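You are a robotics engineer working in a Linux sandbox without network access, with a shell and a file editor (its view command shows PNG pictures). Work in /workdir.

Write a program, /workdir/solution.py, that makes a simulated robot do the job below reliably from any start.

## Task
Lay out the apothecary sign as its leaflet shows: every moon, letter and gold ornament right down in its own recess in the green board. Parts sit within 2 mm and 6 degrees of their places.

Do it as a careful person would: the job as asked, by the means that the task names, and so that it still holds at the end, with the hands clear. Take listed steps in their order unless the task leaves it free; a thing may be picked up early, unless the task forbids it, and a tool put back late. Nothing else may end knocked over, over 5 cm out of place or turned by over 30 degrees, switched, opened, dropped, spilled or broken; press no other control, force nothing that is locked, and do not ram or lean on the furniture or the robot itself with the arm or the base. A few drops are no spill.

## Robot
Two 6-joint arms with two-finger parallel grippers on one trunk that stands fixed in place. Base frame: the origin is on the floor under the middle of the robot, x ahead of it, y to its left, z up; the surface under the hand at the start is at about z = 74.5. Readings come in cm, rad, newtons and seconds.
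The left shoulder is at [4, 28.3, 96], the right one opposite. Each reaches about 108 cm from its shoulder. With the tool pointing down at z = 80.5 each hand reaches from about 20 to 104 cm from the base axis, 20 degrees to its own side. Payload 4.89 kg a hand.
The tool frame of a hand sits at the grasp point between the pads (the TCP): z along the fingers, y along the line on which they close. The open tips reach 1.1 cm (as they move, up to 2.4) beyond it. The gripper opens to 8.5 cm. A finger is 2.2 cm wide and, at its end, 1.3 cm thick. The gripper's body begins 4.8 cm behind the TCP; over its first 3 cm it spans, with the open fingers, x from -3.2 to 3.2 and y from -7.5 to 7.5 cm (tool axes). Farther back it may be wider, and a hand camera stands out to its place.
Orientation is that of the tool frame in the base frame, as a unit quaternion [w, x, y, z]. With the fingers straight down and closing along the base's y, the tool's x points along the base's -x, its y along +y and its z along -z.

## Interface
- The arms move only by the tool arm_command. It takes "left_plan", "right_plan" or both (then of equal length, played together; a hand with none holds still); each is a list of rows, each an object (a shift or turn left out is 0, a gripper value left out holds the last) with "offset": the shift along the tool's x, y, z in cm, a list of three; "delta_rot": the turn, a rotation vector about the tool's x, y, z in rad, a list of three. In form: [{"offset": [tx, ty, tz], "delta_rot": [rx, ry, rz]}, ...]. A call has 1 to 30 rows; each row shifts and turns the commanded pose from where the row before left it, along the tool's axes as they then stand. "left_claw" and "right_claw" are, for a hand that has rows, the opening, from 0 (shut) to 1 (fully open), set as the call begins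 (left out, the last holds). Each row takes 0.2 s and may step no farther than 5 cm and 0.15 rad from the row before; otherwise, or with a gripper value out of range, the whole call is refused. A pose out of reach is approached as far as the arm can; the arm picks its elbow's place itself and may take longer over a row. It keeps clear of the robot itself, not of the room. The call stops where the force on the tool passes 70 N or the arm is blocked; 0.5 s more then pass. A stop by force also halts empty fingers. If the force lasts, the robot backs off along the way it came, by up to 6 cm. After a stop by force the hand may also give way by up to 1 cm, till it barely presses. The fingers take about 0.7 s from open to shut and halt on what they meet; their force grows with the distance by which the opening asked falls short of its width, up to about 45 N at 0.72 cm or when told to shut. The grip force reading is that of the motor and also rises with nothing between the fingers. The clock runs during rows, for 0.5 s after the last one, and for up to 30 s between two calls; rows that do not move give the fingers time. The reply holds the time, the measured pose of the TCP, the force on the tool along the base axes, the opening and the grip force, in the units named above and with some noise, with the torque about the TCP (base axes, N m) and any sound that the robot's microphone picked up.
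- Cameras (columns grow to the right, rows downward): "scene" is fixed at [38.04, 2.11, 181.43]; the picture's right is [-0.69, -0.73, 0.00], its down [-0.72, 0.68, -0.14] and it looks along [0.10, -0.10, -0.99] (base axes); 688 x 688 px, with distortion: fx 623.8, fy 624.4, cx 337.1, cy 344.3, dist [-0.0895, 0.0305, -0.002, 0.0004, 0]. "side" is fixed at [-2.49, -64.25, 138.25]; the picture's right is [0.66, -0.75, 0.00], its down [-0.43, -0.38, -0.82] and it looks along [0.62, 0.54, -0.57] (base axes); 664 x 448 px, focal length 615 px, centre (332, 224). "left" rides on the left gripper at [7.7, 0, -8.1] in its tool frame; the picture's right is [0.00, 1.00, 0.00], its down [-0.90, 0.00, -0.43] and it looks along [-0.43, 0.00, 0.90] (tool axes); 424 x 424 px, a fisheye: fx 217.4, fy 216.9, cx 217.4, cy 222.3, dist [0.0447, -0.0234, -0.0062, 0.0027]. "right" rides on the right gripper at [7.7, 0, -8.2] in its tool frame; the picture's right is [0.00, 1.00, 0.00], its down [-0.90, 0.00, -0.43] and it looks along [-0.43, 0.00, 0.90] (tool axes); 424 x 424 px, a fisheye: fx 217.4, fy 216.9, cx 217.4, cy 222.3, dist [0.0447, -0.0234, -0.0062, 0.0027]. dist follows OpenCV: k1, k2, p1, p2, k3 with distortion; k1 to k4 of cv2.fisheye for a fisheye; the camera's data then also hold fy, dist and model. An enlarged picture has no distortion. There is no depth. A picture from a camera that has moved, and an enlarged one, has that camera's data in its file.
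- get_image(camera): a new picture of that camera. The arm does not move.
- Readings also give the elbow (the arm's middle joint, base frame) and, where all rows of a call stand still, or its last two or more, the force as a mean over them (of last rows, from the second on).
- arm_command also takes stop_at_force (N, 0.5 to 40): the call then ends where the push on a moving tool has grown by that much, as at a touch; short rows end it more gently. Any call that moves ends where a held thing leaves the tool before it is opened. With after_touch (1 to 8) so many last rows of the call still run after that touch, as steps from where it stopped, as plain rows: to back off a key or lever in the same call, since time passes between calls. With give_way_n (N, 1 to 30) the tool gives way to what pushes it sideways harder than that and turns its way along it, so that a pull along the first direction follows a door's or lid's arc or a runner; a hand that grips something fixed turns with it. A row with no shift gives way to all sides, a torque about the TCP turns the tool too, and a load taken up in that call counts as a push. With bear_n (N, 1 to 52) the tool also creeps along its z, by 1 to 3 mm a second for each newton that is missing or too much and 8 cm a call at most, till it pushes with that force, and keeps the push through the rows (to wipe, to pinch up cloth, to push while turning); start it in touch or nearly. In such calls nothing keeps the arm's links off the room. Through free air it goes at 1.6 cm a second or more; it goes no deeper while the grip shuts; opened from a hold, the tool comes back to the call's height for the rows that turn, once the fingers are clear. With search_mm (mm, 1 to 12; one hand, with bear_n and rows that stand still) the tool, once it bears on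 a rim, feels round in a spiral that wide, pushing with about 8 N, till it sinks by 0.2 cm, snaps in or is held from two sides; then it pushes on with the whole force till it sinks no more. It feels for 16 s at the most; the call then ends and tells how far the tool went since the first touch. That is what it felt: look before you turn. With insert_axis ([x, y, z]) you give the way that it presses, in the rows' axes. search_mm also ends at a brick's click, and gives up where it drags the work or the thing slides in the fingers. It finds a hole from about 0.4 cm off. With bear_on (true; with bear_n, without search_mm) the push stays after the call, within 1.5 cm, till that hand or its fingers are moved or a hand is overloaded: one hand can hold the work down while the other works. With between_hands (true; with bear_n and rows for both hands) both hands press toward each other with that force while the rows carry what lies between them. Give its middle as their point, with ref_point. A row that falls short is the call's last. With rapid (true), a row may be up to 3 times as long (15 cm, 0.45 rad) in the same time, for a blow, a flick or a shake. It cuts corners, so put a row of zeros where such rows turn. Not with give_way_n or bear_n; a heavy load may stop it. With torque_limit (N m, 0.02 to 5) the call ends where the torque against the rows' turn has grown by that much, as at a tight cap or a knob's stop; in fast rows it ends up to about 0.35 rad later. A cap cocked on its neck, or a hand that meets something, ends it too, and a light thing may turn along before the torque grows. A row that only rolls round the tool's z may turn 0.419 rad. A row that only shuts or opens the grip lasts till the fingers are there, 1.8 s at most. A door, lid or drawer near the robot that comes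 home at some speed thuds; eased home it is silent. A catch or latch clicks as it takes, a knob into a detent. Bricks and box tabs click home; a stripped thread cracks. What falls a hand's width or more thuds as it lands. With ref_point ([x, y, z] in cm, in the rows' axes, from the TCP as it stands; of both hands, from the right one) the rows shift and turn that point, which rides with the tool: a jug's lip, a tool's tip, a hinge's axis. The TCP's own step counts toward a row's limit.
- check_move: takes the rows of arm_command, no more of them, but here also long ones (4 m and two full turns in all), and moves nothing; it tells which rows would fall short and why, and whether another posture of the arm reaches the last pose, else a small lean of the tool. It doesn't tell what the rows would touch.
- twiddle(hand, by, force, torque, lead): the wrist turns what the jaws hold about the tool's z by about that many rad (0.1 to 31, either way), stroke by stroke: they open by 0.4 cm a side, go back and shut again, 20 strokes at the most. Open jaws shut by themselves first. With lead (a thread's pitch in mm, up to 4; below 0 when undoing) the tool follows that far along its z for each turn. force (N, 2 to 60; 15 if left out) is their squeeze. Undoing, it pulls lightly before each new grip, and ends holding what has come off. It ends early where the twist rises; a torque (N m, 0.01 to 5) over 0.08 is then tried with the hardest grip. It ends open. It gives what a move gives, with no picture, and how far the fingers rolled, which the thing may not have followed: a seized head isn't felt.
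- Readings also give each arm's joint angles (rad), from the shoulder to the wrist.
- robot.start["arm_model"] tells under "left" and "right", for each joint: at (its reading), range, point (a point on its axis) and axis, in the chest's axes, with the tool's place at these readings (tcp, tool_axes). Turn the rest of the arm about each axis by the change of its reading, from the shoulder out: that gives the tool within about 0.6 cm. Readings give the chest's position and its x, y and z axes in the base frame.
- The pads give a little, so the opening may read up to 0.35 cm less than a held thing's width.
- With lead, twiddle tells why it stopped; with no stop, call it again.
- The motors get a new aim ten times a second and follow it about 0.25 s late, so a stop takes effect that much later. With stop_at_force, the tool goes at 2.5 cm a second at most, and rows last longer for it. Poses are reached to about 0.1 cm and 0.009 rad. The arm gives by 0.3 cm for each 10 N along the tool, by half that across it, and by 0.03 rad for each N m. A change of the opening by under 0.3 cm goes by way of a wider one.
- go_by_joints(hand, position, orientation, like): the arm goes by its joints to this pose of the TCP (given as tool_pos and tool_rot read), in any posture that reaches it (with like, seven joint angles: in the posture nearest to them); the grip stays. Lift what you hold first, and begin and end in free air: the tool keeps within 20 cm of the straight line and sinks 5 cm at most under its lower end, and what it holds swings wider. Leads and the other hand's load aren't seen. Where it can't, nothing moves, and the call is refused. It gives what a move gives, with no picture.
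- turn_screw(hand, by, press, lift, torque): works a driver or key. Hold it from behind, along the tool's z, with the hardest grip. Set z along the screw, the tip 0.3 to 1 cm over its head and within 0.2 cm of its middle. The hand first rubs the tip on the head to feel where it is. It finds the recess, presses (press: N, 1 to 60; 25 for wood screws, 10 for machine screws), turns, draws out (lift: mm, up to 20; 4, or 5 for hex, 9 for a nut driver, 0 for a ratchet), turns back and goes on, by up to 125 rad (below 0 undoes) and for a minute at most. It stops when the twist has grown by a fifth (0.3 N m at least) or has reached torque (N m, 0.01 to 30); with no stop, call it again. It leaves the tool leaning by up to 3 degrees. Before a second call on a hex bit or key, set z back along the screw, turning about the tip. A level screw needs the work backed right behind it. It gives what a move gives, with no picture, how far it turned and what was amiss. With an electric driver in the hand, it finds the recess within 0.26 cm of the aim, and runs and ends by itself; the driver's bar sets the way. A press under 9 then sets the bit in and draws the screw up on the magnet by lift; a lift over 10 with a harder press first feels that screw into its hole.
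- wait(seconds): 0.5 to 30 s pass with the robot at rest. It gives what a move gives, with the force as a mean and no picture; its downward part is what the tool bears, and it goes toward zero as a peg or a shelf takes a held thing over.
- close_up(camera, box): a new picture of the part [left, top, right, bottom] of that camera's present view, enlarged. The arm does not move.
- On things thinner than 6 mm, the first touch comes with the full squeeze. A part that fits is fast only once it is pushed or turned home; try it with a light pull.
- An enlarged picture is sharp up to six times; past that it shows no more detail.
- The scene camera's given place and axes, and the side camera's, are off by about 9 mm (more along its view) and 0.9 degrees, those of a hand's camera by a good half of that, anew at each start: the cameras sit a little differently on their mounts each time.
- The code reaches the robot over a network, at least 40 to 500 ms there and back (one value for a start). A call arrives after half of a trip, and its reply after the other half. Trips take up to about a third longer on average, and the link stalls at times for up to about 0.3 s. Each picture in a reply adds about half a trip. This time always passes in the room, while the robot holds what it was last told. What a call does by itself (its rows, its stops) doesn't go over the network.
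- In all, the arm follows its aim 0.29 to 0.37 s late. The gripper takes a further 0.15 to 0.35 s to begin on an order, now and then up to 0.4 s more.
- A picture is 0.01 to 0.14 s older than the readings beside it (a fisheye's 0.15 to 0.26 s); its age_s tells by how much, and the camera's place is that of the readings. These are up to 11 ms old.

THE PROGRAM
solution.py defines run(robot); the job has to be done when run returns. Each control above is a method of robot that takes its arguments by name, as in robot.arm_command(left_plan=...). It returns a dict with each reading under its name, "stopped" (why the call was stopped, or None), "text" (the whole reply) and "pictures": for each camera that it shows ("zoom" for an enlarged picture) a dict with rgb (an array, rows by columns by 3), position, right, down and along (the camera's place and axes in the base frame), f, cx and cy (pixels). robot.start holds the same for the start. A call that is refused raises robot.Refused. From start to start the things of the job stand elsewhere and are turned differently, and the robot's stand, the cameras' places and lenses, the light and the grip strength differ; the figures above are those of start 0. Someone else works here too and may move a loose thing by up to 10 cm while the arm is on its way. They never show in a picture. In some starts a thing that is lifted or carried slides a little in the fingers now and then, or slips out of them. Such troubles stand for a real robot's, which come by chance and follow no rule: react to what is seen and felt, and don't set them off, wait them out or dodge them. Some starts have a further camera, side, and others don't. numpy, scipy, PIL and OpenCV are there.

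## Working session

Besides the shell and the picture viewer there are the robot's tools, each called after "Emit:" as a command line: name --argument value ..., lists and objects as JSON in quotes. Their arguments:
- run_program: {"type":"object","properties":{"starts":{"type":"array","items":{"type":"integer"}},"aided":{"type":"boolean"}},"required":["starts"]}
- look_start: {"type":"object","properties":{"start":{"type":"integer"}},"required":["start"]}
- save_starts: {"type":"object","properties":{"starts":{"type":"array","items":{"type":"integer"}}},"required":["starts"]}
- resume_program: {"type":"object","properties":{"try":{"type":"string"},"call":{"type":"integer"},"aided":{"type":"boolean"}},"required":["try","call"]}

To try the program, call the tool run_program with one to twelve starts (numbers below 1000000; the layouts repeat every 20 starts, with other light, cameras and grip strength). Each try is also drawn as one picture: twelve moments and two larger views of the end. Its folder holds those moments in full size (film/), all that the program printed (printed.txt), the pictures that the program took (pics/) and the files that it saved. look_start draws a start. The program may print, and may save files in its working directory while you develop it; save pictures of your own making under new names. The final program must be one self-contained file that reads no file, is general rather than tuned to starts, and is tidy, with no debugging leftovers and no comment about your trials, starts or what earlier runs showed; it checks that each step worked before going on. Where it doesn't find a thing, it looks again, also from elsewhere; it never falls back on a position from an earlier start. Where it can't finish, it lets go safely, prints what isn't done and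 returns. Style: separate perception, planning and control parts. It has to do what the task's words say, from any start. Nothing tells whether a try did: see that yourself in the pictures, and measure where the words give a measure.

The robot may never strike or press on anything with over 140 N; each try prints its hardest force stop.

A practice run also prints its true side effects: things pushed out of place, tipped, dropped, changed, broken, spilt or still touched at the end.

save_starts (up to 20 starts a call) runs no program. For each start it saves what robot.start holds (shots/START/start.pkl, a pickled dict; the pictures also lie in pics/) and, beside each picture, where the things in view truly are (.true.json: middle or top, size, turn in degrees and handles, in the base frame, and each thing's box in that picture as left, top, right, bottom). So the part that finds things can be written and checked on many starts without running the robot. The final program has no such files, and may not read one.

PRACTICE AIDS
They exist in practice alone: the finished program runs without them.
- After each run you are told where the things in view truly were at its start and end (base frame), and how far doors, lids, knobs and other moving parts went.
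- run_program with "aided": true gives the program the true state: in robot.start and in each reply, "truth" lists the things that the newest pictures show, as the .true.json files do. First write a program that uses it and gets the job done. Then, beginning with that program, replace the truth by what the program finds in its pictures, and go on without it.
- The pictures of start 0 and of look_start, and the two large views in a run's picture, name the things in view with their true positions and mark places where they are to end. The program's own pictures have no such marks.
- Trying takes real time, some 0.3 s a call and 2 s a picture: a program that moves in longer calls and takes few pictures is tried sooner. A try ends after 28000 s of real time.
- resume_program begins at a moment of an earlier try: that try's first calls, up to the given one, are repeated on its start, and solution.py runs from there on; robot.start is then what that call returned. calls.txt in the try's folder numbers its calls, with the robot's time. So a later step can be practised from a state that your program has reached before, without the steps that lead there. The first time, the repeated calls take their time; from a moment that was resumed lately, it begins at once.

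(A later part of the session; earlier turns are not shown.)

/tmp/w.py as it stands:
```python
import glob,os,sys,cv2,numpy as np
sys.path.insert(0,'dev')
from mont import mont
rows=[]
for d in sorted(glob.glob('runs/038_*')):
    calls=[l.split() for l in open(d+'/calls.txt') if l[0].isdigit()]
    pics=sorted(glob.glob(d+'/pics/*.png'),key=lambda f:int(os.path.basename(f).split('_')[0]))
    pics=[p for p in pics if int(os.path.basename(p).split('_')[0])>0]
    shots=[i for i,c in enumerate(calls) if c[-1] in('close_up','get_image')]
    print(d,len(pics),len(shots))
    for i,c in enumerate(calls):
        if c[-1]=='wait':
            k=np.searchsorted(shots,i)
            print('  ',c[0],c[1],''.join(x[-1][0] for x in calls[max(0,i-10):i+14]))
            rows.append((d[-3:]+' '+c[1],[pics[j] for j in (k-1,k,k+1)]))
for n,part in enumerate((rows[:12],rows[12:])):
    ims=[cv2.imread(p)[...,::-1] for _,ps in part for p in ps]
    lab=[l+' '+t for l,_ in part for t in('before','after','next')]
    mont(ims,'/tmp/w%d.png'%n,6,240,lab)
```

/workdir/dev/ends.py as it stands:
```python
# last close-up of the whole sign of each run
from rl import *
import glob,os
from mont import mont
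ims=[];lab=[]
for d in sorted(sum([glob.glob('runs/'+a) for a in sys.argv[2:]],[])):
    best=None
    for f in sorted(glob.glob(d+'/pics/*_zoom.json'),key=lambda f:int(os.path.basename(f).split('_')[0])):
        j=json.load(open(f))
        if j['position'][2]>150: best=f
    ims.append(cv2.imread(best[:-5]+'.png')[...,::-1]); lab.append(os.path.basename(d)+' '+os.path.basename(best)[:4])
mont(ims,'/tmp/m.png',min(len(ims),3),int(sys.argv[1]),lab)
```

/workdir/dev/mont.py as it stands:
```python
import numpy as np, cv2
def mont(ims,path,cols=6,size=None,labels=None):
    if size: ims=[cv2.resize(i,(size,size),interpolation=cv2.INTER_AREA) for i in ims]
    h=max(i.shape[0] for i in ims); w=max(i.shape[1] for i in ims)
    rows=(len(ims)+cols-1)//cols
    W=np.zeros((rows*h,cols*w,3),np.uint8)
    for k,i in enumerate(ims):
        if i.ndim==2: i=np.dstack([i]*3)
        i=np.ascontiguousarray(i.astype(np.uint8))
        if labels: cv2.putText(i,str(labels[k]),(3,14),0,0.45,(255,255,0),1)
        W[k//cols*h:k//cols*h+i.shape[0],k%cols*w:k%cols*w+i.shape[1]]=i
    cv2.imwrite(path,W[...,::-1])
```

View /tmp/w0.png

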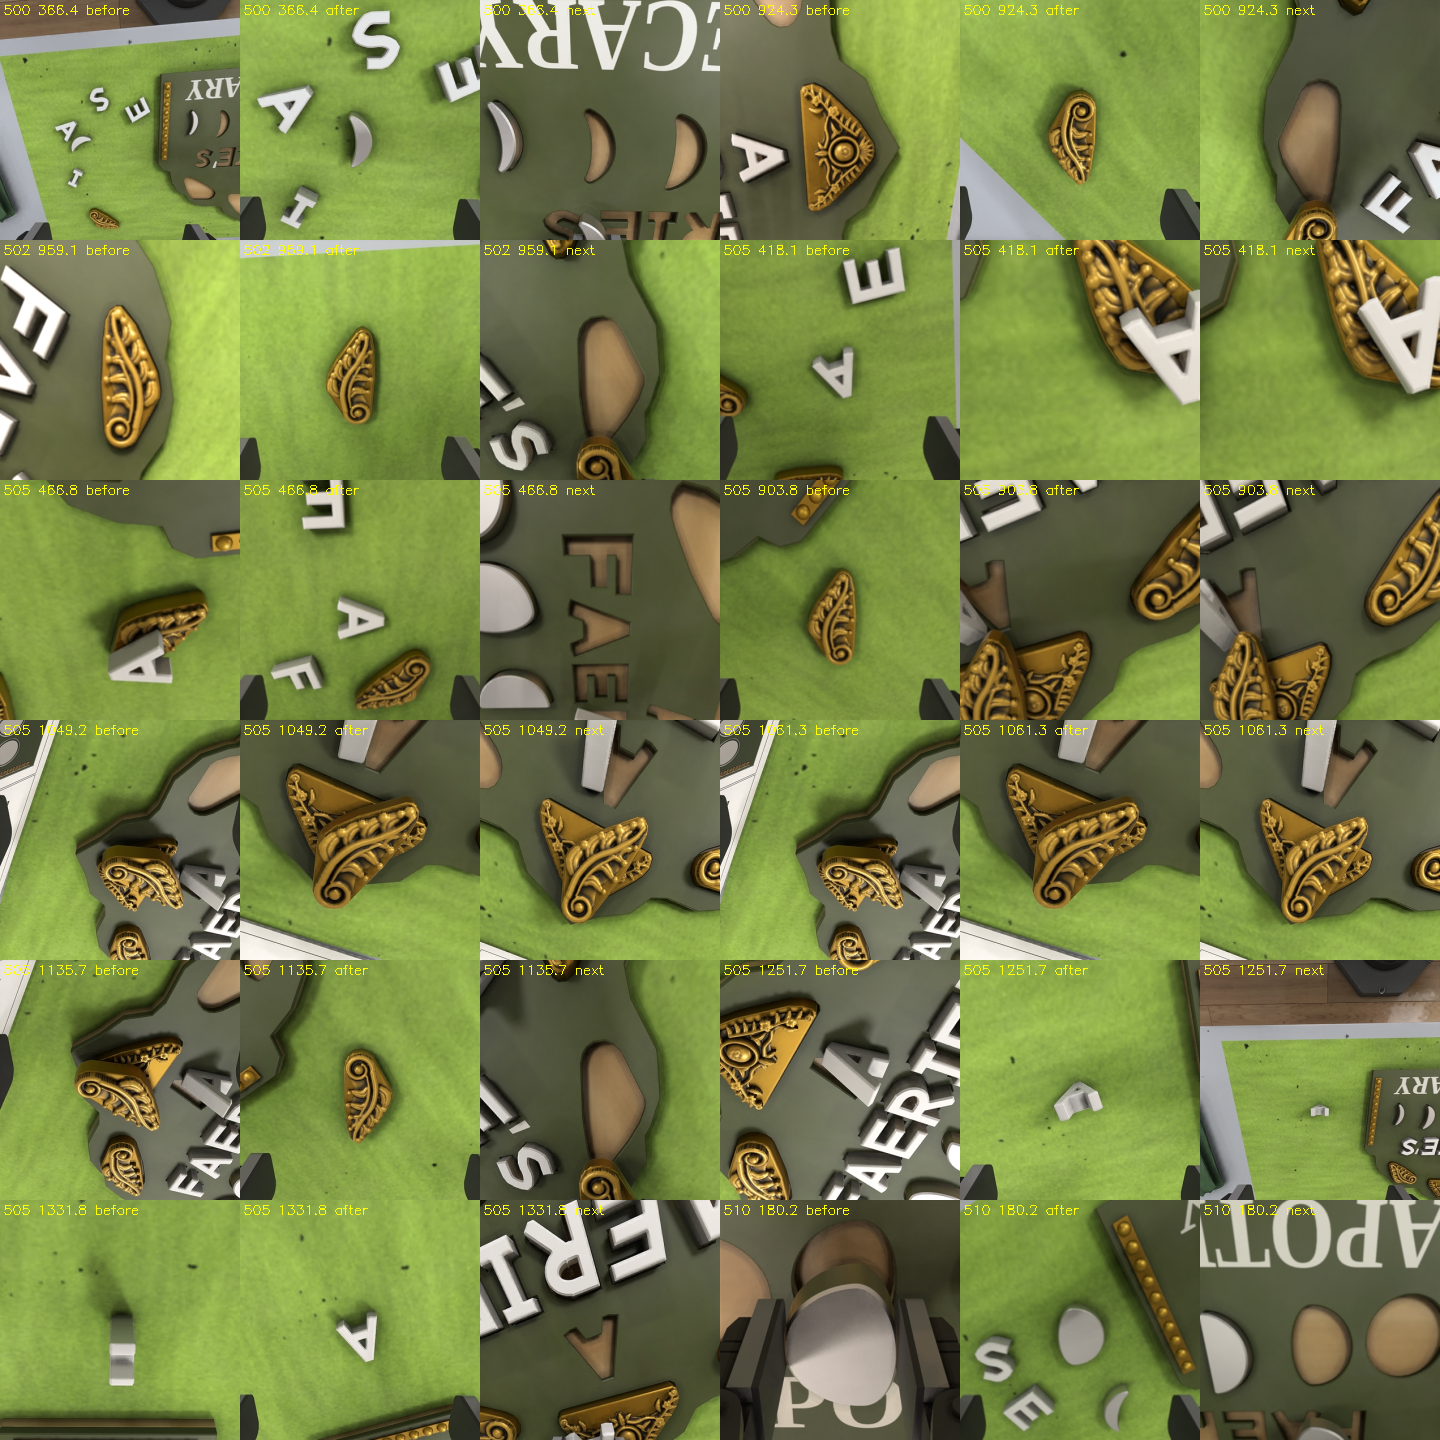

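View /tmp/w1.png

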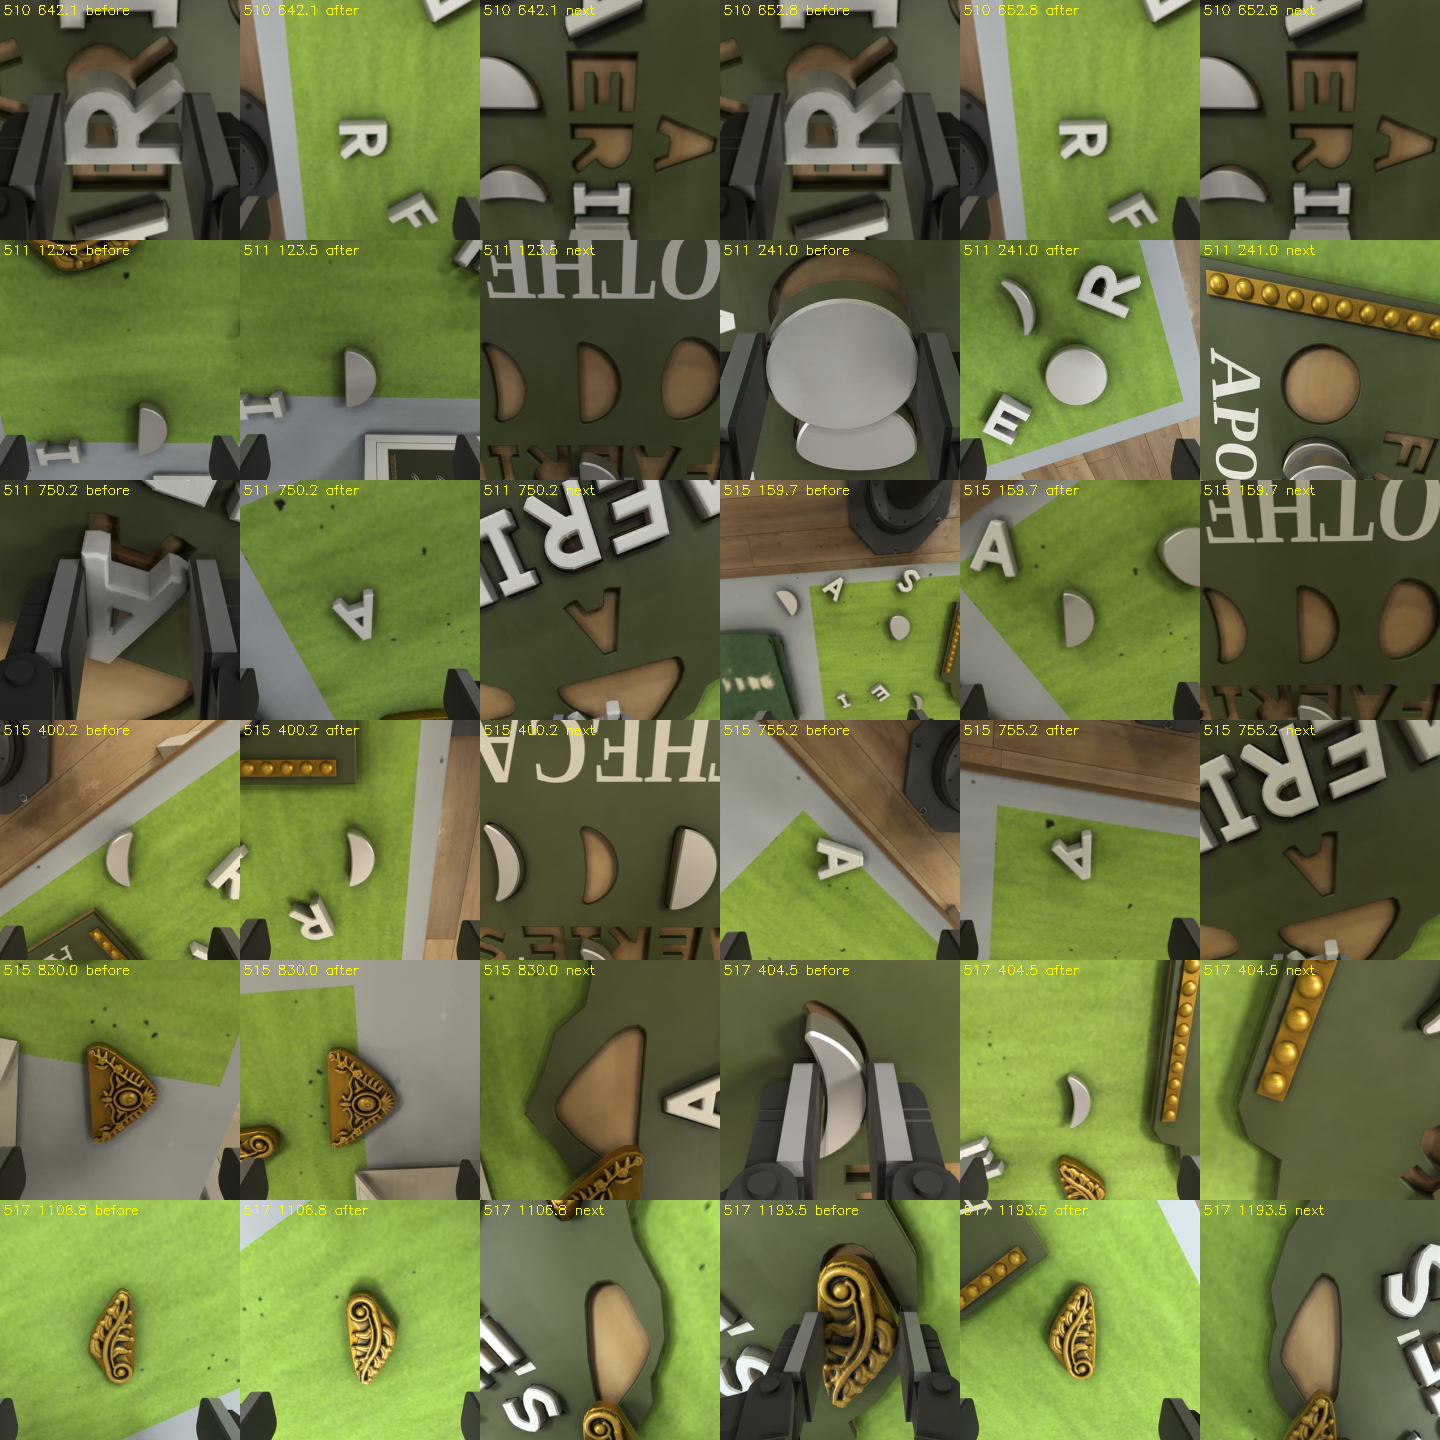

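Emit:
run_program --starts '[504,507,508,512,513,514,518,519]'

```text
start 504: the program ran to its end; ended at 838 s after 426 calls; force stops 0; side effects: none; picture: runs/039_start504/film.png
truly, at the start (base frame, cm): recessed sign board middle [56.2, 2.5, 75.2], turned -90.0 degrees; full moon middle [42.2, 43.0, 75.1], turned -46.0 degrees; gibbous moon middle [46.7, -30.5, 75.1], turned -85.0 degrees; half moon middle [55.0, -38.9, 75.1], turned -56.0 degrees; thick crescent moon middle [39.4, 27.8, 75.1], turned -62.0 degrees; crescent moon middle [51.2, -19.5, 75.1], turned 120.0 degrees; thin crescent moon middle [57.3, 32.2, 75.1], turned -14.0 degrees; sign letter a middle [51.6, 32.1, 75.1], turned -81.0 degrees; sign letter f middle [48.2, 25.8, 75.1], turned -43.0 degrees; sign letter a middle [39.4, -33.6, 75.1], turned -32.0 degrees; sign letter e middle [59.1, 43.0, 75.1], turned -99.0 degrees; sign letter r middle [44.5, 36.1, 75.1], turned 91.0 degrees; sign letter i middle [70.1, -29.5, 75.1], turned 45.0 degrees; sign letter e middle [46.3, -24.4, 75.1], turned -72.0 degrees; sign letter s middle [40.2, -24.1, 75.1], turned -51.0 degrees; gold scroll middle [58.2, -24.6, 75.2], turned -105.0 degrees
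truly, at the end (base frame, cm): recessed sign board middle [56.2, 2.5, 75.2], turned -90.0 degrees; full moon middle [49.5, 15.5, 75.7], turned -77.0 degrees; gibbous moon middle [50.0, 10.7, 75.7], turned -90.0 degrees; half moon middle [50.3, 5.5, 75.7], turned -91.0 degrees; thick crescent moon middle [50.3, 0.3, 75.7], turned -91.0 degrees; crescent moon middle [50.0, -4.9, 75.7], turned -90.0 degrees; thin crescent moon middle [49.4, -10.1, 75.7], turned -90.0 degrees; sign letter a middle [55.7, 9.0, 75.7], turned -90.0 degrees; sign letter f middle [55.7, 12.3, 75.7], turned -90.0 degrees; sign letter a middle [60.5, 2.5, 75.7], turned -89.0 degrees; sign letter e middle [55.8, 5.5, 75.7], turned -90.0 degrees; sign letter r middle [55.7, 2.2, 75.7], turned -90.0 degrees; sign letter i middle [55.7, -0.6, 75.7], turned 90.0 degrees; sign letter e middle [55.7, -3.3, 75.7], turned -90.0 degrees; sign letter s middle [55.7, -7.3, 75.7], turned -90.0 degrees; gold scroll middle [61.8, 12.3, 75.8], turned -90.0 degrees
The sign is laid out.

start 507: the program ran to its end; ended at 884 s after 445 calls; force stops 0; side effects: none; picture: runs/039_start507/film.png
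truly, at the start (base frame, cm): recessed sign board middle [57.1, -11.8, 75.2], turned 1.0 degrees; full moon middle [41.4, 29.8, 75.1], turned -77.0 degrees; gibbous moon middle [51.1, -41.0, 75.1], turned -44.0 degrees; half moon middle [40.9, -37.7, 75.1], turned -170.0 degrees; thick crescent moon middle [47.3, 6.6, 75.1], turned 53.0 degrees; crescent moon middle [51.5, -33.0, 75.1], turned -35.0 degrees; thin crescent moon middle [40.5, 6.4, 75.1], turned -88.0 degrees; sign letter a middle [70.5, 27.2, 75.1], turned -96.0 degrees; sign letter f middle [49.2, 13.0, 75.1], turned -48.0 degrees; sign letter a middle [49.2, -47.9, 75.1], turned -84.0 degrees; sign letter e middle [41.7, 15.3, 75.1], turned -81.0 degrees; sign letter r middle [50.9, 28.4, 75.1], turned -143.0 degrees; sign letter i middle [81.7, -41.6, 75.1], turned -172.0 degrees; sign letter e middle [72.8, -36.5, 75.1], turned 32.0 degrees; sign letter s middle [44.6, -31.7, 75.1], turned -102.0 degrees; gold scroll middle [60.8, -32.8, 75.2], turned 103.0 degrees
truly, at the end (base frame, cm): recessed sign board middle [57.1, -11.9, 75.2], turned 1.0 degrees; full moon middle [44.3, -19.0, 75.7], turned -107.0 degrees; gibbous moon middle [49.0, -18.3, 75.7], turned 0.0 degrees; half moon middle [54.3, -18.0, 75.7], turned 0.0 degrees; thick crescent moon middle [59.4, -17.9, 75.7], turned 1.0 degrees; crescent moon middle [64.7, -18.0, 75.7], turned 1.0 degrees; thin crescent moon middle [69.8, -18.4, 75.7], turned 0.0 degrees; sign letter a middle [57.1, -7.6, 75.7], turned 1.0 degrees; sign letter f middle [47.4, -12.6, 75.7], turned 2.0 degrees; sign letter a middle [50.6, -12.6, 75.7], turned 1.0 degrees; sign letter e middle [54.1, -12.4, 75.7], turned 2.0 degrees; sign letter r middle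 [57.3, -12.4, 75.7], turned 1.0 degrees; sign letter i middle [60.3, -12.3, 75.7], turned -179.0 degrees; sign letter e middle [62.9, -12.3, 75.7], turned 1.0 degrees; sign letter s middle [66.9, -12.2, 75.7], turned 2.0 degrees; gold scroll middle [47.1, -6.6, 75.8], turned 2.0 degrees
The sign is laid out.

start 508: the program ran to its end; ended at 1075 s after 508 calls; force stops 0; side effects: none; picture: runs/039_start508/film.png
truly, at the start (base frame, cm): recessed sign board middle [53.7, 1.5, 75.2], turned -90.0 degrees; full moon middle [43.4, 32.2, 75.1], turned -173.0 degrees; gibbous moon middle [34.7, -30.2, 75.1], turned -81.0 degrees; half moon middle [48.2, -34.3, 75.1], turned -124.0 degrees; thick crescent moon middle [34.6, 19.8, 75.1], turned 86.0 degrees; crescent moon middle [40.1, -22.2, 75.1], turned -91.0 degrees; thin crescent moon middle [50.1, 35.6, 75.1], turned 172.0 degrees; sign letter a middle [63.6, 41.0, 75.1], turned 70.0 degrees; sign letter f middle [38.0, 24.9, 75.1], turned 91.0 degrees; sign letter a middle [36.6, -38.9, 75.1], turned 58.0 degrees; sign letter e middle [42.5, 38.5, 75.1], turned -73.0 degrees; sign letter r middle [35.9, 41.7, 75.1], turned 142.0 degrees; sign letter i middle [56.6, -33.1, 75.1], turned -179.0 degrees; sign letter e middle [49.9, -23.5, 75.1], turned -46.0 degrees; sign letter s middle [35.5, -13.5, 75.1], turned 92.0 degrees; gold scroll middle [60.2, -22.6, 75.2], turned 162.0 degrees
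truly, at the end (base frame, cm): recessed sign board middle [53.6, 1.5, 75.2], turned -90.0 degrees; full moon middle [46.9, 14.5, 75.7], turned -120.0 degrees; gibbous moon middle [47.4, 9.7, 75.7], turned -91.0 degrees; half moon middle [47.7, 4.5, 75.7], turned -90.0 degrees; thick crescent moon middle [47.7, -0.8, 75.7], turned -89.0 degrees; crescent moon middle [47.4, -6.0, 75.7], turned -90.0 degrees; thin crescent moon middle [47.0, -11.1, 75.7], turned -91.0 degrees; sign letter a middle [53.2, 8.0, 75.7], turned -90.0 degrees; sign letter f middle [53.1, 11.2, 75.7], turned -90.0 degrees; sign letter a middle [57.9, 1.5, 75.7], turned -90.0 degrees; sign letter e middle [53.2, 4.6, 75.7], turned -90.0 degrees; sign letter r middle [53.2, 1.2, 75.7], turned -90.0 degrees; sign letter i middle [53.1, -1.6, 75.7], turned -90.0 degrees; sign letter e middle [53.2, -4.4, 75.7], turned -90.0 degrees; sign letter s middle [53.2, -8.4, 75.7], turned -89.0 degrees; gold scroll middle [59.1, 11.3, 75.8], turned -90.0 degrees
The sign is laid out.

start 512: the program ran to its end; ended at 1270 s after 535 calls; force stops 0; side effects: none; picture: runs/039_start512/film.png
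truly, at the start (base frame, cm): recessed sign board middle [66.2, 7.5, 75.2], turned -90.0 degrees; full moon middle [50.6, 48.1, 75.1], turned 114.0 degrees; gibbous moon middle [62.3, -25.6, 75.1], turned -38.0 degrees; half moon middle [53.2, -23.5, 75.1], turned -160.0 degrees; thick crescent moon middle [52.5, 30.8, 75.1], turned -179.0 degrees; crescent moon middle [59.4, -18.2, 75.1], turned -157.0 degrees; thin crescent moon middle [60.5, 34.8, 75.1], turned -93.0 degrees; sign letter a middle [65.8, 43.7, 75.1], turned 180.0 degrees; sign letter f middle [61.4, 29.5, 75.1], turned -90.0 degrees; sign letter a middle [52.7, -30.5, 75.1], turned -174.0 degrees; sign letter e middle [56.4, 42.2, 75.1], turned -80.0 degrees; sign letter r middle [53.5, 36.7, 75.1], turned -164.0 degrees; sign letter i middle [78.7, -23.9, 75.1], turned -18.0 degrees; sign letter e middle [65.8, -19.3, 75.1], turned -16.0 degrees; sign letter s middle [53.2, -13.9, 75.1], turned 94.0 degrees; gold scroll middle [78.7, -16.7, 75.2], turned -77.0 degrees
truly, at the end (base frame, cm): recessed sign board middle [66.3, 7.4, 75.2], turned -90.0 degrees; full moon middle [59.6, 20.4, 75.7], turned -8.0 degrees; gibbous moon middle [60.1, 15.6, 75.7], turned -90.0 degrees; half moon middle [60.4, 10.4, 75.7], turned -91.0 degrees; thick crescent moon middle [60.4, 5.2, 75.7], turned -89.0 degrees; crescent moon middle [60.1, 0.1, 75.7], turned -90.0 degrees; thin crescent moon middle [59.6, -5.1, 75.7], turned -90.0 degrees; sign letter a middle [65.9, 14.0, 75.7], turned -90.0 degrees; sign letter f middle [65.9, 17.1, 75.7], turned -90.0 degrees; sign letter a middle [70.6, 7.5, 75.7], turned -90.0 degrees; sign letter e middle [65.8, 10.6, 75.7], turned -90.0 degrees; sign letter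 r middle [65.9, 7.2, 75.7], turned -90.0 degrees; sign letter i middle [65.8, 4.4, 75.7], turned 91.0 degrees; sign letter e middle [65.9, 1.6, 75.7], turned -90.0 degrees; sign letter s middle [65.9, -2.4, 75.7], turned -89.0 degrees; gold scroll middle [71.9, 17.3, 75.8], turned -90.0 degrees
The sign is laid out.

start 513: the program ran to its end; ended at 914 s after 458 calls; force stops 0; side effects: none; picture: runs/039_start513/film.png
truly, at the start (base frame, cm): recessed sign board middle [60.8, 3.3, 75.2], turned -90.0 degrees; full moon middle [41.5, 43.2, 75.1], turned -2.0 degrees; gibbous moon middle [51.2, -31.4, 75.1], turned 62.0 degrees; half moon middle [64.8, -37.0, 75.1], turned 114.0 degrees; thick crescent moon middle [40.7, 32.8, 75.1], turned 146.0 degrees; crescent moon middle [54.1, -23.2, 75.1], turned 173.0 degrees; thin crescent moon middle [54.9, 31.3, 75.1], turned -143.0 degrees; sign letter a middle [62.2, 41.1, 75.1], turned -105.0 degrees; sign letter f middle [50.7, 25.7, 75.1], turned -98.0 degrees; sign letter a middle [44.4, -39.0, 75.1], turned -178.0 degrees; sign letter e middle [49.0, 41.6, 75.1], turned -177.0 degrees; sign letter r middle [45.4, 24.8, 75.1], turned 0.0 degrees; sign letter i middle [63.2, -20.5, 75.1], turned -140.0 degrees; sign letter e middle [47.1, -25.1, 75.1], turned -112.0 degrees; sign letter s middle [41.1, -17.3, 75.1], turned -68.0 degrees; gold scroll middle [70.1, -24.0, 75.2], turned 102.0 degrees
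truly, at the end (base frame, cm): recessed sign board middle [60.8, 3.1, 75.2], turned -91.0 degrees; full moon middle [54.3, 16.2, 75.7], turned -125.0 degrees; gibbous moon middle [54.8, 11.4, 75.7], turned -90.0 degrees; half moon middle [54.9, 6.2, 75.7], turned -90.0 degrees; thick crescent moon middle [54.9, 1.0, 75.7], turned -91.0 degrees; crescent moon middle [54.6, -4.3, 75.7], turned -91.0 degrees; thin crescent moon middle [53.9, -9.4, 75.7], turned -90.0 degrees; sign letter a middle [60.3, 9.7, 75.7], turned -91.0 degrees; sign letter f middle [60.4, 12.8, 75.7], turned -91.0 degrees; sign letter a middle [65.1, 3.1, 75.7], turned -91.0 degrees; sign letter e middle [60.3, 6.2, 75.7], turned -91.0 degrees; sign letter r middle [60.3, 3.0, 75.7], turned -90.0 degrees; sign letter i middle [60.3, 0.0, 75.7], turned -91.0 degrees; sign letter e middle [60.3, -2.7, 75.7], turned -90.0 degrees; sign letter s middle [60.2, -6.7, 75.7], turned -91.0 degrees; gold scroll middle [66.4, 13.0, 75.8], turned -91.0 degrees
The sign is laid out.

start 514: the program ran to its end; ended at 998 s after 501 calls; force stops 0; side effects: none; picture: runs/039_start514/film.png
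truly, at the start (base frame, cm): recessed sign board middle [68.3, 6.2, 75.2], turned -102.0 degrees; full moon middle [52.3, 45.8, 75.1], turned -69.0 degrees; gibbous moon middle [49.0, -23.3, 75.1], turned 14.0 degrees; half moon middle [60.3, -32.7, 75.1], turned 177.0 degrees; thick crescent moon middle [52.6, 31.1, 75.1], turned -75.0 degrees; crescent moon middle [64.7, -18.3, 75.1], turned 72.0 degrees; thin crescent moon middle [61.9, 39.6, 75.1], turned 98.0 degrees; sign letter a middle [73.3, 45.2, 75.1], turned -152.0 degrees; sign letter f middle [60.2, 29.9, 75.1], turned -69.0 degrees; sign letter a middle [66.2, -34.4, 75.1], turned -77.0 degrees; sign letter e middle [60.8, 44.7, 75.1], turned -135.0 degrees; sign letter r middle [56.0, 36.0, 75.1], turned -101.0 degrees; sign letter i middle [74.1, -31.1, 75.1], turned -47.0 degrees; sign letter e middle [62.5, -26.5, 75.1], turned -94.0 degrees; sign letter s middle [56.6, -22.4, 75.1], turned -161.0 degrees; gold scroll middle [80.0, -19.3, 75.2], turned 88.0 degrees
truly, at the end (base frame, cm): recessed sign board middle [68.2, 6.1, 75.2], turned -102.0 degrees; full moon middle [64.3, 20.3, 75.7], turned -22.0 degrees; gibbous moon middle [63.9, 15.4, 75.7], turned -102.0 degrees; half moon middle [63.0, 10.2, 75.7], turned -102.0 degrees; thick crescent moon middle [62.0, 5.2, 75.7], turned -102.0 degrees; crescent moon middle [60.6, 0.1, 75.7], turned -102.0 degrees; thin crescent moon middle [59.1, -4.8, 75.7], turned -102.0 degrees; sign letter a middle [69.1, 12.6, 75.7], turned -101.0 degrees; sign letter f middle [69.8, 15.8, 75.7], turned -102.0 degrees; sign letter a middle [72.5, 5.3, 75.7], turned -103.0 degrees; sign letter e middle [68.5, 9.3, 75.7], turned -102.0 degrees;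 sign letter r middle [67.7, 6.0, 75.7], turned -102.0 degrees; sign letter i middle [67.1, 3.2, 75.7], turned 78.0 degrees; sign letter e middle [66.5, 0.4, 75.7], turned -102.0 degrees; sign letter s middle [65.7, -3.4, 75.7], turned -101.0 degrees; gold scroll middle [75.6, 14.7, 75.8], turned -102.0 degrees
The sign is laid out.

start 518: the program ran to its end; ended at 893 s after 464 calls; force stops 0; side effects: none; picture: runs/039_start518/film.png
truly, at the start (base frame, cm): recessed sign board middle [61.2, -7.5, 75.2], turned -90.0 degrees; full moon middle [48.7, 27.3, 75.1], turned -88.0 degrees; gibbous moon middle [49.4, -33.0, 75.1], turned -77.0 degrees; half moon middle [51.0, -42.6, 75.1], turned 153.0 degrees; thick crescent moon middle [46.4, 13.5, 75.1], turned -85.0 degrees; crescent moon middle [68.3, -34.9, 75.1], turned -24.0 degrees; thin crescent moon middle [63.6, 24.1, 75.1], turned 95.0 degrees; sign letter a middle [53.9, 21.1, 75.1], turned -130.0 degrees; sign letter f middle [62.6, 17.8, 75.1], turned -88.0 degrees; sign letter a middle [44.5, -44.2, 75.1], turned 129.0 degrees; sign letter e middle [57.1, 30.4, 75.1], turned 85.0 degrees; sign letter r middle [47.3, 21.4, 75.1], turned 118.0 degrees; sign letter i middle [71.1, -41.6, 75.1], turned 44.0 degrees; sign letter e middle [60.2, -42.1, 75.1], turned -120.0 degrees; sign letter s middle [43.6, -25.9, 75.1], turned -75.0 degrees; gold scroll middle [76.3, -33.5, 75.2], turned 165.0 degrees
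truly, at the end (base frame, cm): recessed sign board middle [61.0, -7.6, 75.2], turned -90.0 degrees; full moon middle [54.4, 5.5, 75.7], turned -121.0 degrees; gibbous moon middle [54.9, 0.6, 75.7], turned -91.0 degrees; half moon middle [55.0, -4.6, 75.7], turned -91.0 degrees; thick crescent moon middle [55.0, -9.8, 75.7], turned -91.0 degrees; crescent moon middle [54.7, -14.9, 75.7], turned -89.0 degrees; thin crescent moon middle [54.2, -20.1, 75.7], turned -89.0 degrees; sign letter a middle [60.5, -1.1, 75.7], turned -90.0 degrees; sign letter f middle [60.5, 2.1, 75.7], turned -90.0 degrees; sign letter a middle [65.3, -7.6, 75.7], turned -91.0 degrees; sign letter e middle [60.5, -4.4, 75.7], turned -90.0 degrees; sign letter r middle [60.5, -7.9, 75.7], turned -91.0 degrees; sign letter i middle [60.5, -10.6, 75.7], turned 89.0 degrees; sign letter e middle [60.4, -13.5, 75.7], turned -90.0 degrees; sign letter s middle [60.4, -17.4, 75.7], turned -90.0 degrees; gold scroll middle [66.5, 2.2, 75.8], turned -90.0 degrees
The sign is laid out.

start 519: the program ran to its end; ended at 998 s after 402 calls; force stops 0; side effects: none; picture: runs/039_start519/film.png
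truly, at the start (base frame, cm): recessed sign board middle [60.1, 14.0, 75.2], turned -89.0 degrees; full moon middle [40.7, 52.4, 75.1], turned 167.0 degrees; gibbous moon middle [42.8, -17.6, 75.1], turned -63.0 degrees; half moon middle [63.4, -17.1, 75.1], turned 21.0 degrees; thick crescent moon middle [41.7, 28.2, 75.1], turned -66.0 degrees; crescent moon middle [42.0, -8.1, 75.1], turned 138.0 degrees; thin crescent moon middle [57.6, 37.8, 75.1], turned -90.0 degrees; sign letter a middle [62.1, 48.7, 75.1], turned -121.0 degrees; sign letter f middle [49.2, 37.3, 75.1], turned -113.0 degrees; sign letter a middle [45.4, -25.6, 75.1], turned 72.0 degrees; sign letter e middle [52.6, 52.1, 75.1], turned -129.0 degrees; sign letter r middle [42.0, 39.8, 75.1], turned 17.0 degrees; sign letter i middle [52.1, -12.6, 75.1], turned -173.0 degrees; sign letter e middle [51.3, -19.5, 75.1], turned -93.0 degrees; sign letter s middle [59.2, -8.5, 75.1], turned -98.0 degrees; gold scroll middle [73.0, -22.4, 75.2], turned -99.0 degrees
truly, at the end (base frame, cm): recessed sign board middle [60.1, 14.0, 75.2], turned -89.0 degrees; full moon middle [53.2, 26.9, 75.7], turned 43.0 degrees; gibbous moon middle [53.7, 22.1, 75.7], turned -90.0 degrees; half moon middle [54.2, 16.9, 75.7], turned -90.0 degrees; thick crescent moon middle [54.2, 11.7, 75.7], turned -88.0 degrees; crescent moon middle [53.9, 6.5, 75.7], turned -89.0 degrees; thin crescent moon middle [53.4, 1.3, 75.7], turned -90.0 degrees; sign letter a middle [59.5, 20.5, 75.7], turned -88.0 degrees; sign letter f middle [59.5, 23.7, 75.7], turned -90.0 degrees; sign letter a middle [64.5, 14.0, 75.7], turned -90.0 degrees; sign letter e middle [59.6, 17.1, 75.7], turned -89.0 degrees; sign letter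 r middle [59.6, 13.8, 75.7], turned -89.0 degrees; sign letter i middle [59.7, 10.9, 75.7], turned -90.0 degrees; sign letter e middle [59.7, 8.1, 75.7], turned -89.0 degrees; sign letter s middle [59.7, 4.2, 75.7], turned -90.0 degrees; gold scroll middle [65.5, 23.8, 75.8], turned -89.0 degrees
The sign is laid out.
```

```bash
cd /workdir && for d in runs/*; do b=$(basename $d); echo "${b%%_*} $(grep -c 'laid out' $d/printed.txt 2>/dev/null) $(grep -c 'Not done\|OVER' $d/printed.txt 2>/dev/null) ${b#*_}"; done | awk '{n[$1]++; ok[$1]+=($2>0); if($2==0) bad[$1]=bad[$1]" "$4} END{for(k in n) print k,n[k],ok[k],bad[k]}' | sort
```

```text
003 1 0  start5
004 1 0  start5
005 1 0  start5
006 10 0  start0 start1 start2 start3 start4 start5 start6 start7 start8 start9
007 1 0  start5
008 1 0  start5
009 1 0  start5
010 1 0  start5
011 1 0  start5
012 2 2 
013 1 0  start16
014 3 1  start14 start7
015 1 0  start5
016 1 0  start5
017 1 0  start0
018 1 0  start0
019 1 0  start0
020 2 2 
021 6 6 
022 9 8  start20
023 6 0  start0 start12 start3 start4 start5 start8
024 6 0  start1 start10 start15 start17 start2 start7
025 2 0  start1 start17
026 1 0  start0
027 2 0  start12 start3
028 6 0  start11 start13 start16 start18 start6 start9
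030 4 0  start1 start14 start19 start7
031 1 0  start19
032 8 8 
033 12 12 
034 12 11  start226
036 10 10 
037 12 12 
038 12 12 
039 8 8 
```

```bash
cd /workdir && python3 dev/ends.py 400 '039_*' && sed -e "s/038_/039_/" -e "s/(rows\[:12\],rows\[12:\])/(rows,)/" -e "s/,6,240,/,9,170,/" /tmp/w.py > /tmp/w2.py && python3 /tmp/w2.py; cmp solution.py runs/039_start519/solution.py && cmp solution.py dev/sol.py && echo identical; for d in runs/014_start14 runs/014_start7 runs/022_start20 runs/034_start226; do echo $d; grep "Not done\|OVER\|Stopped" $d/printed.txt | head -4; done
```

```text
runs/039_start504 117 117
runs/039_start507 124 124
runs/039_start508 131 131
   58 131.9 aaaaacacaawaaacaaaaaacaa
   95 206.1 cacaaaaaaawaaacaaaaaacaa
   137 293.8 aaaacaacaawaaacaaaaaacac
   323 685.0 aacaaaaaaawaaacaaaaaacac
   398 843.1 aacaaaaaaawaaacaaaaaacac
runs/039_start512 151 151
   231 554.7 acaaaaaaaawaaaacaaaaaaca
runs/039_start513 122 122
runs/039_start514 129 129
   121 251.9 cacaaaaaaawaaacaaaaaacac
   350 695.2 aacaaaaaaawaaaacaaaaaaca
   421 832.5 aacaaaaaaawaaaacaaaaaaaw
   434 863.5 aacaaaaaaawaaaacaaaaaaac
runs/039_start518 129 129
runs/039_start519 115 115
identical
runs/014_start14
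runs/014_start7
Not done: the gold crest is not in its recess.
runs/022_start20
Not done: the thin crescent is not in its recess.
runs/034_start226
OVER
```

View /tmp/m.png

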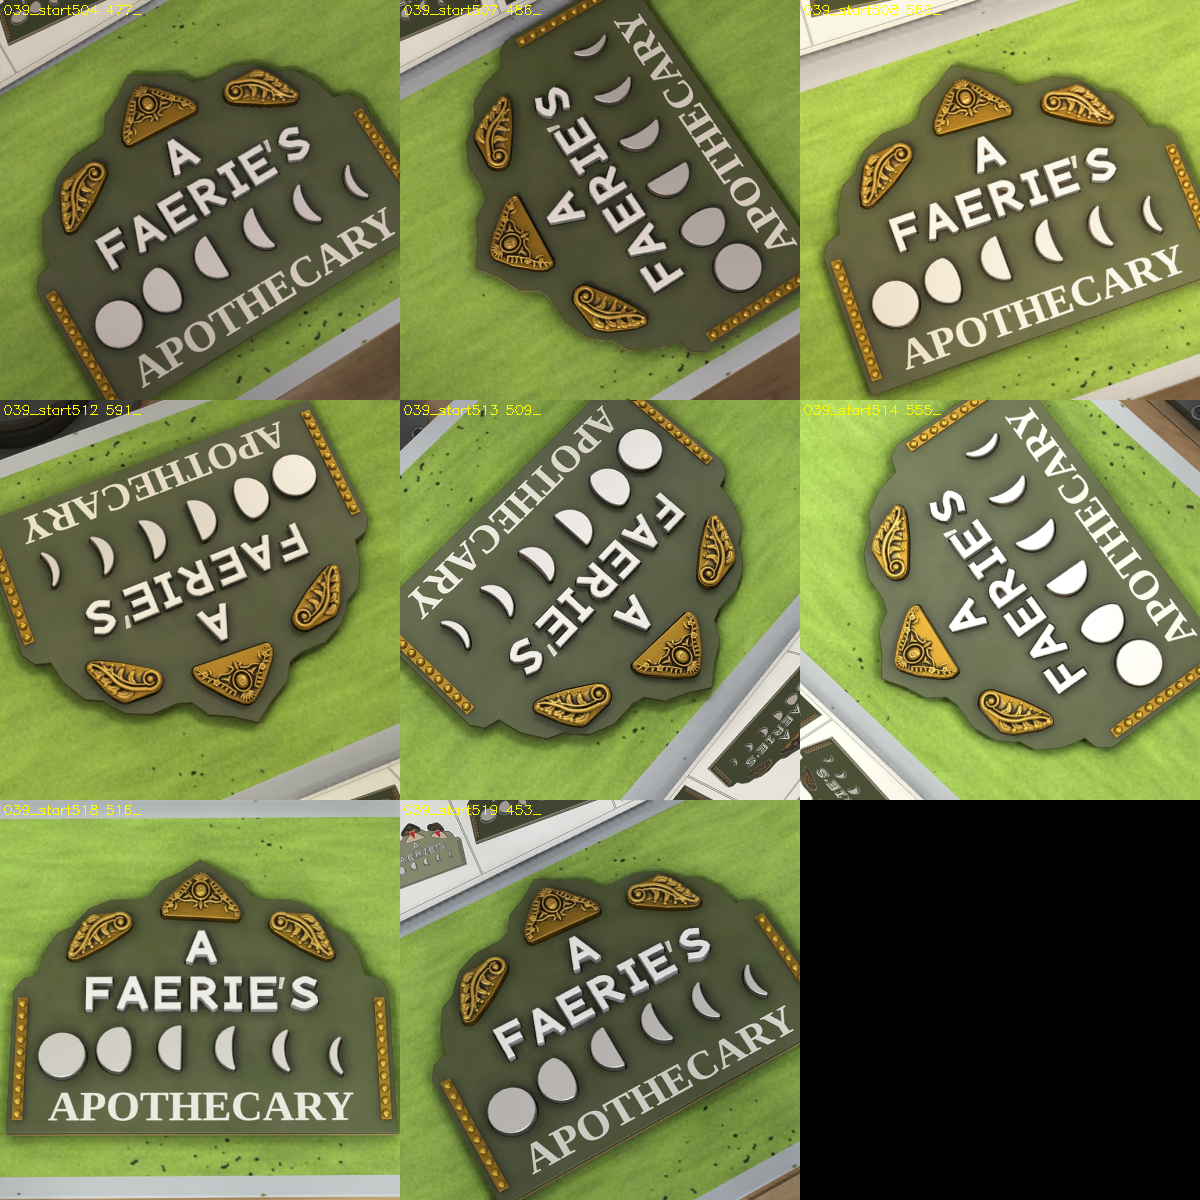

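View /tmp/w0.png

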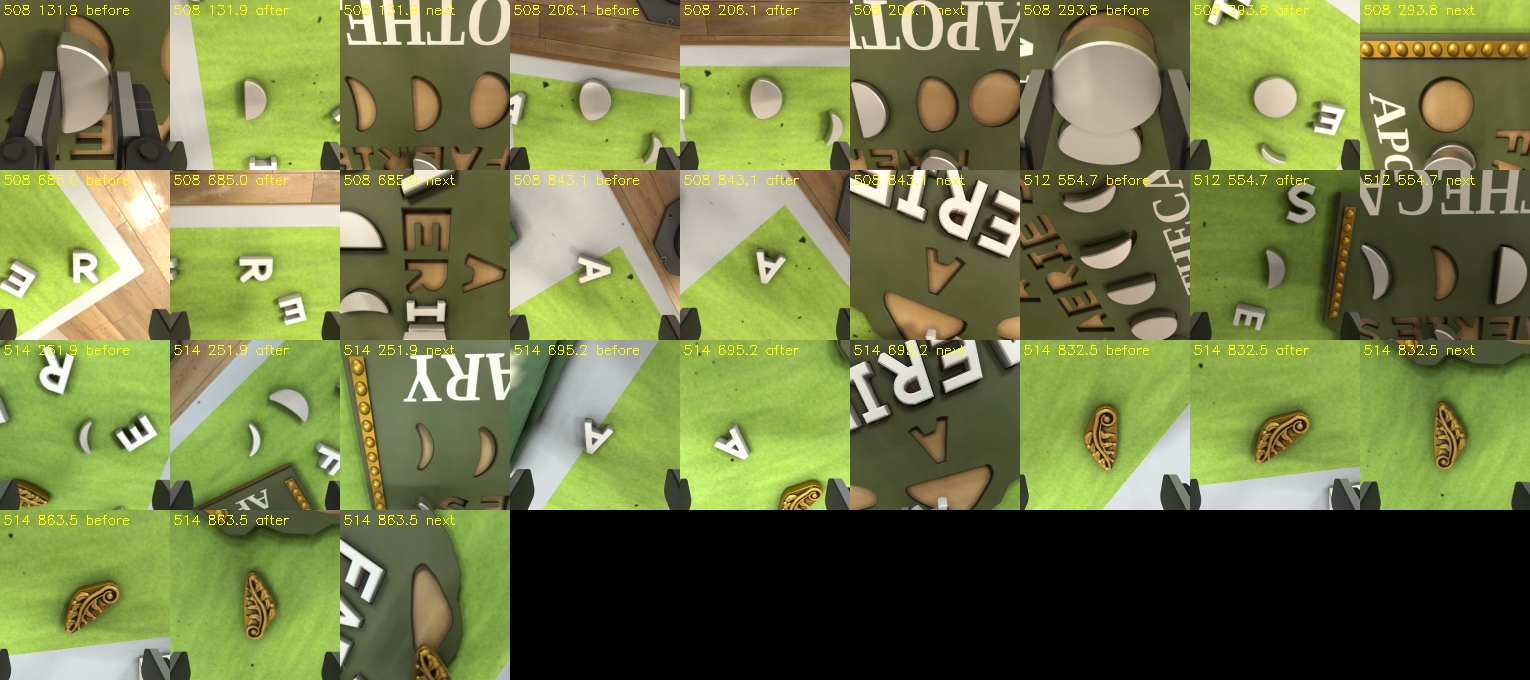

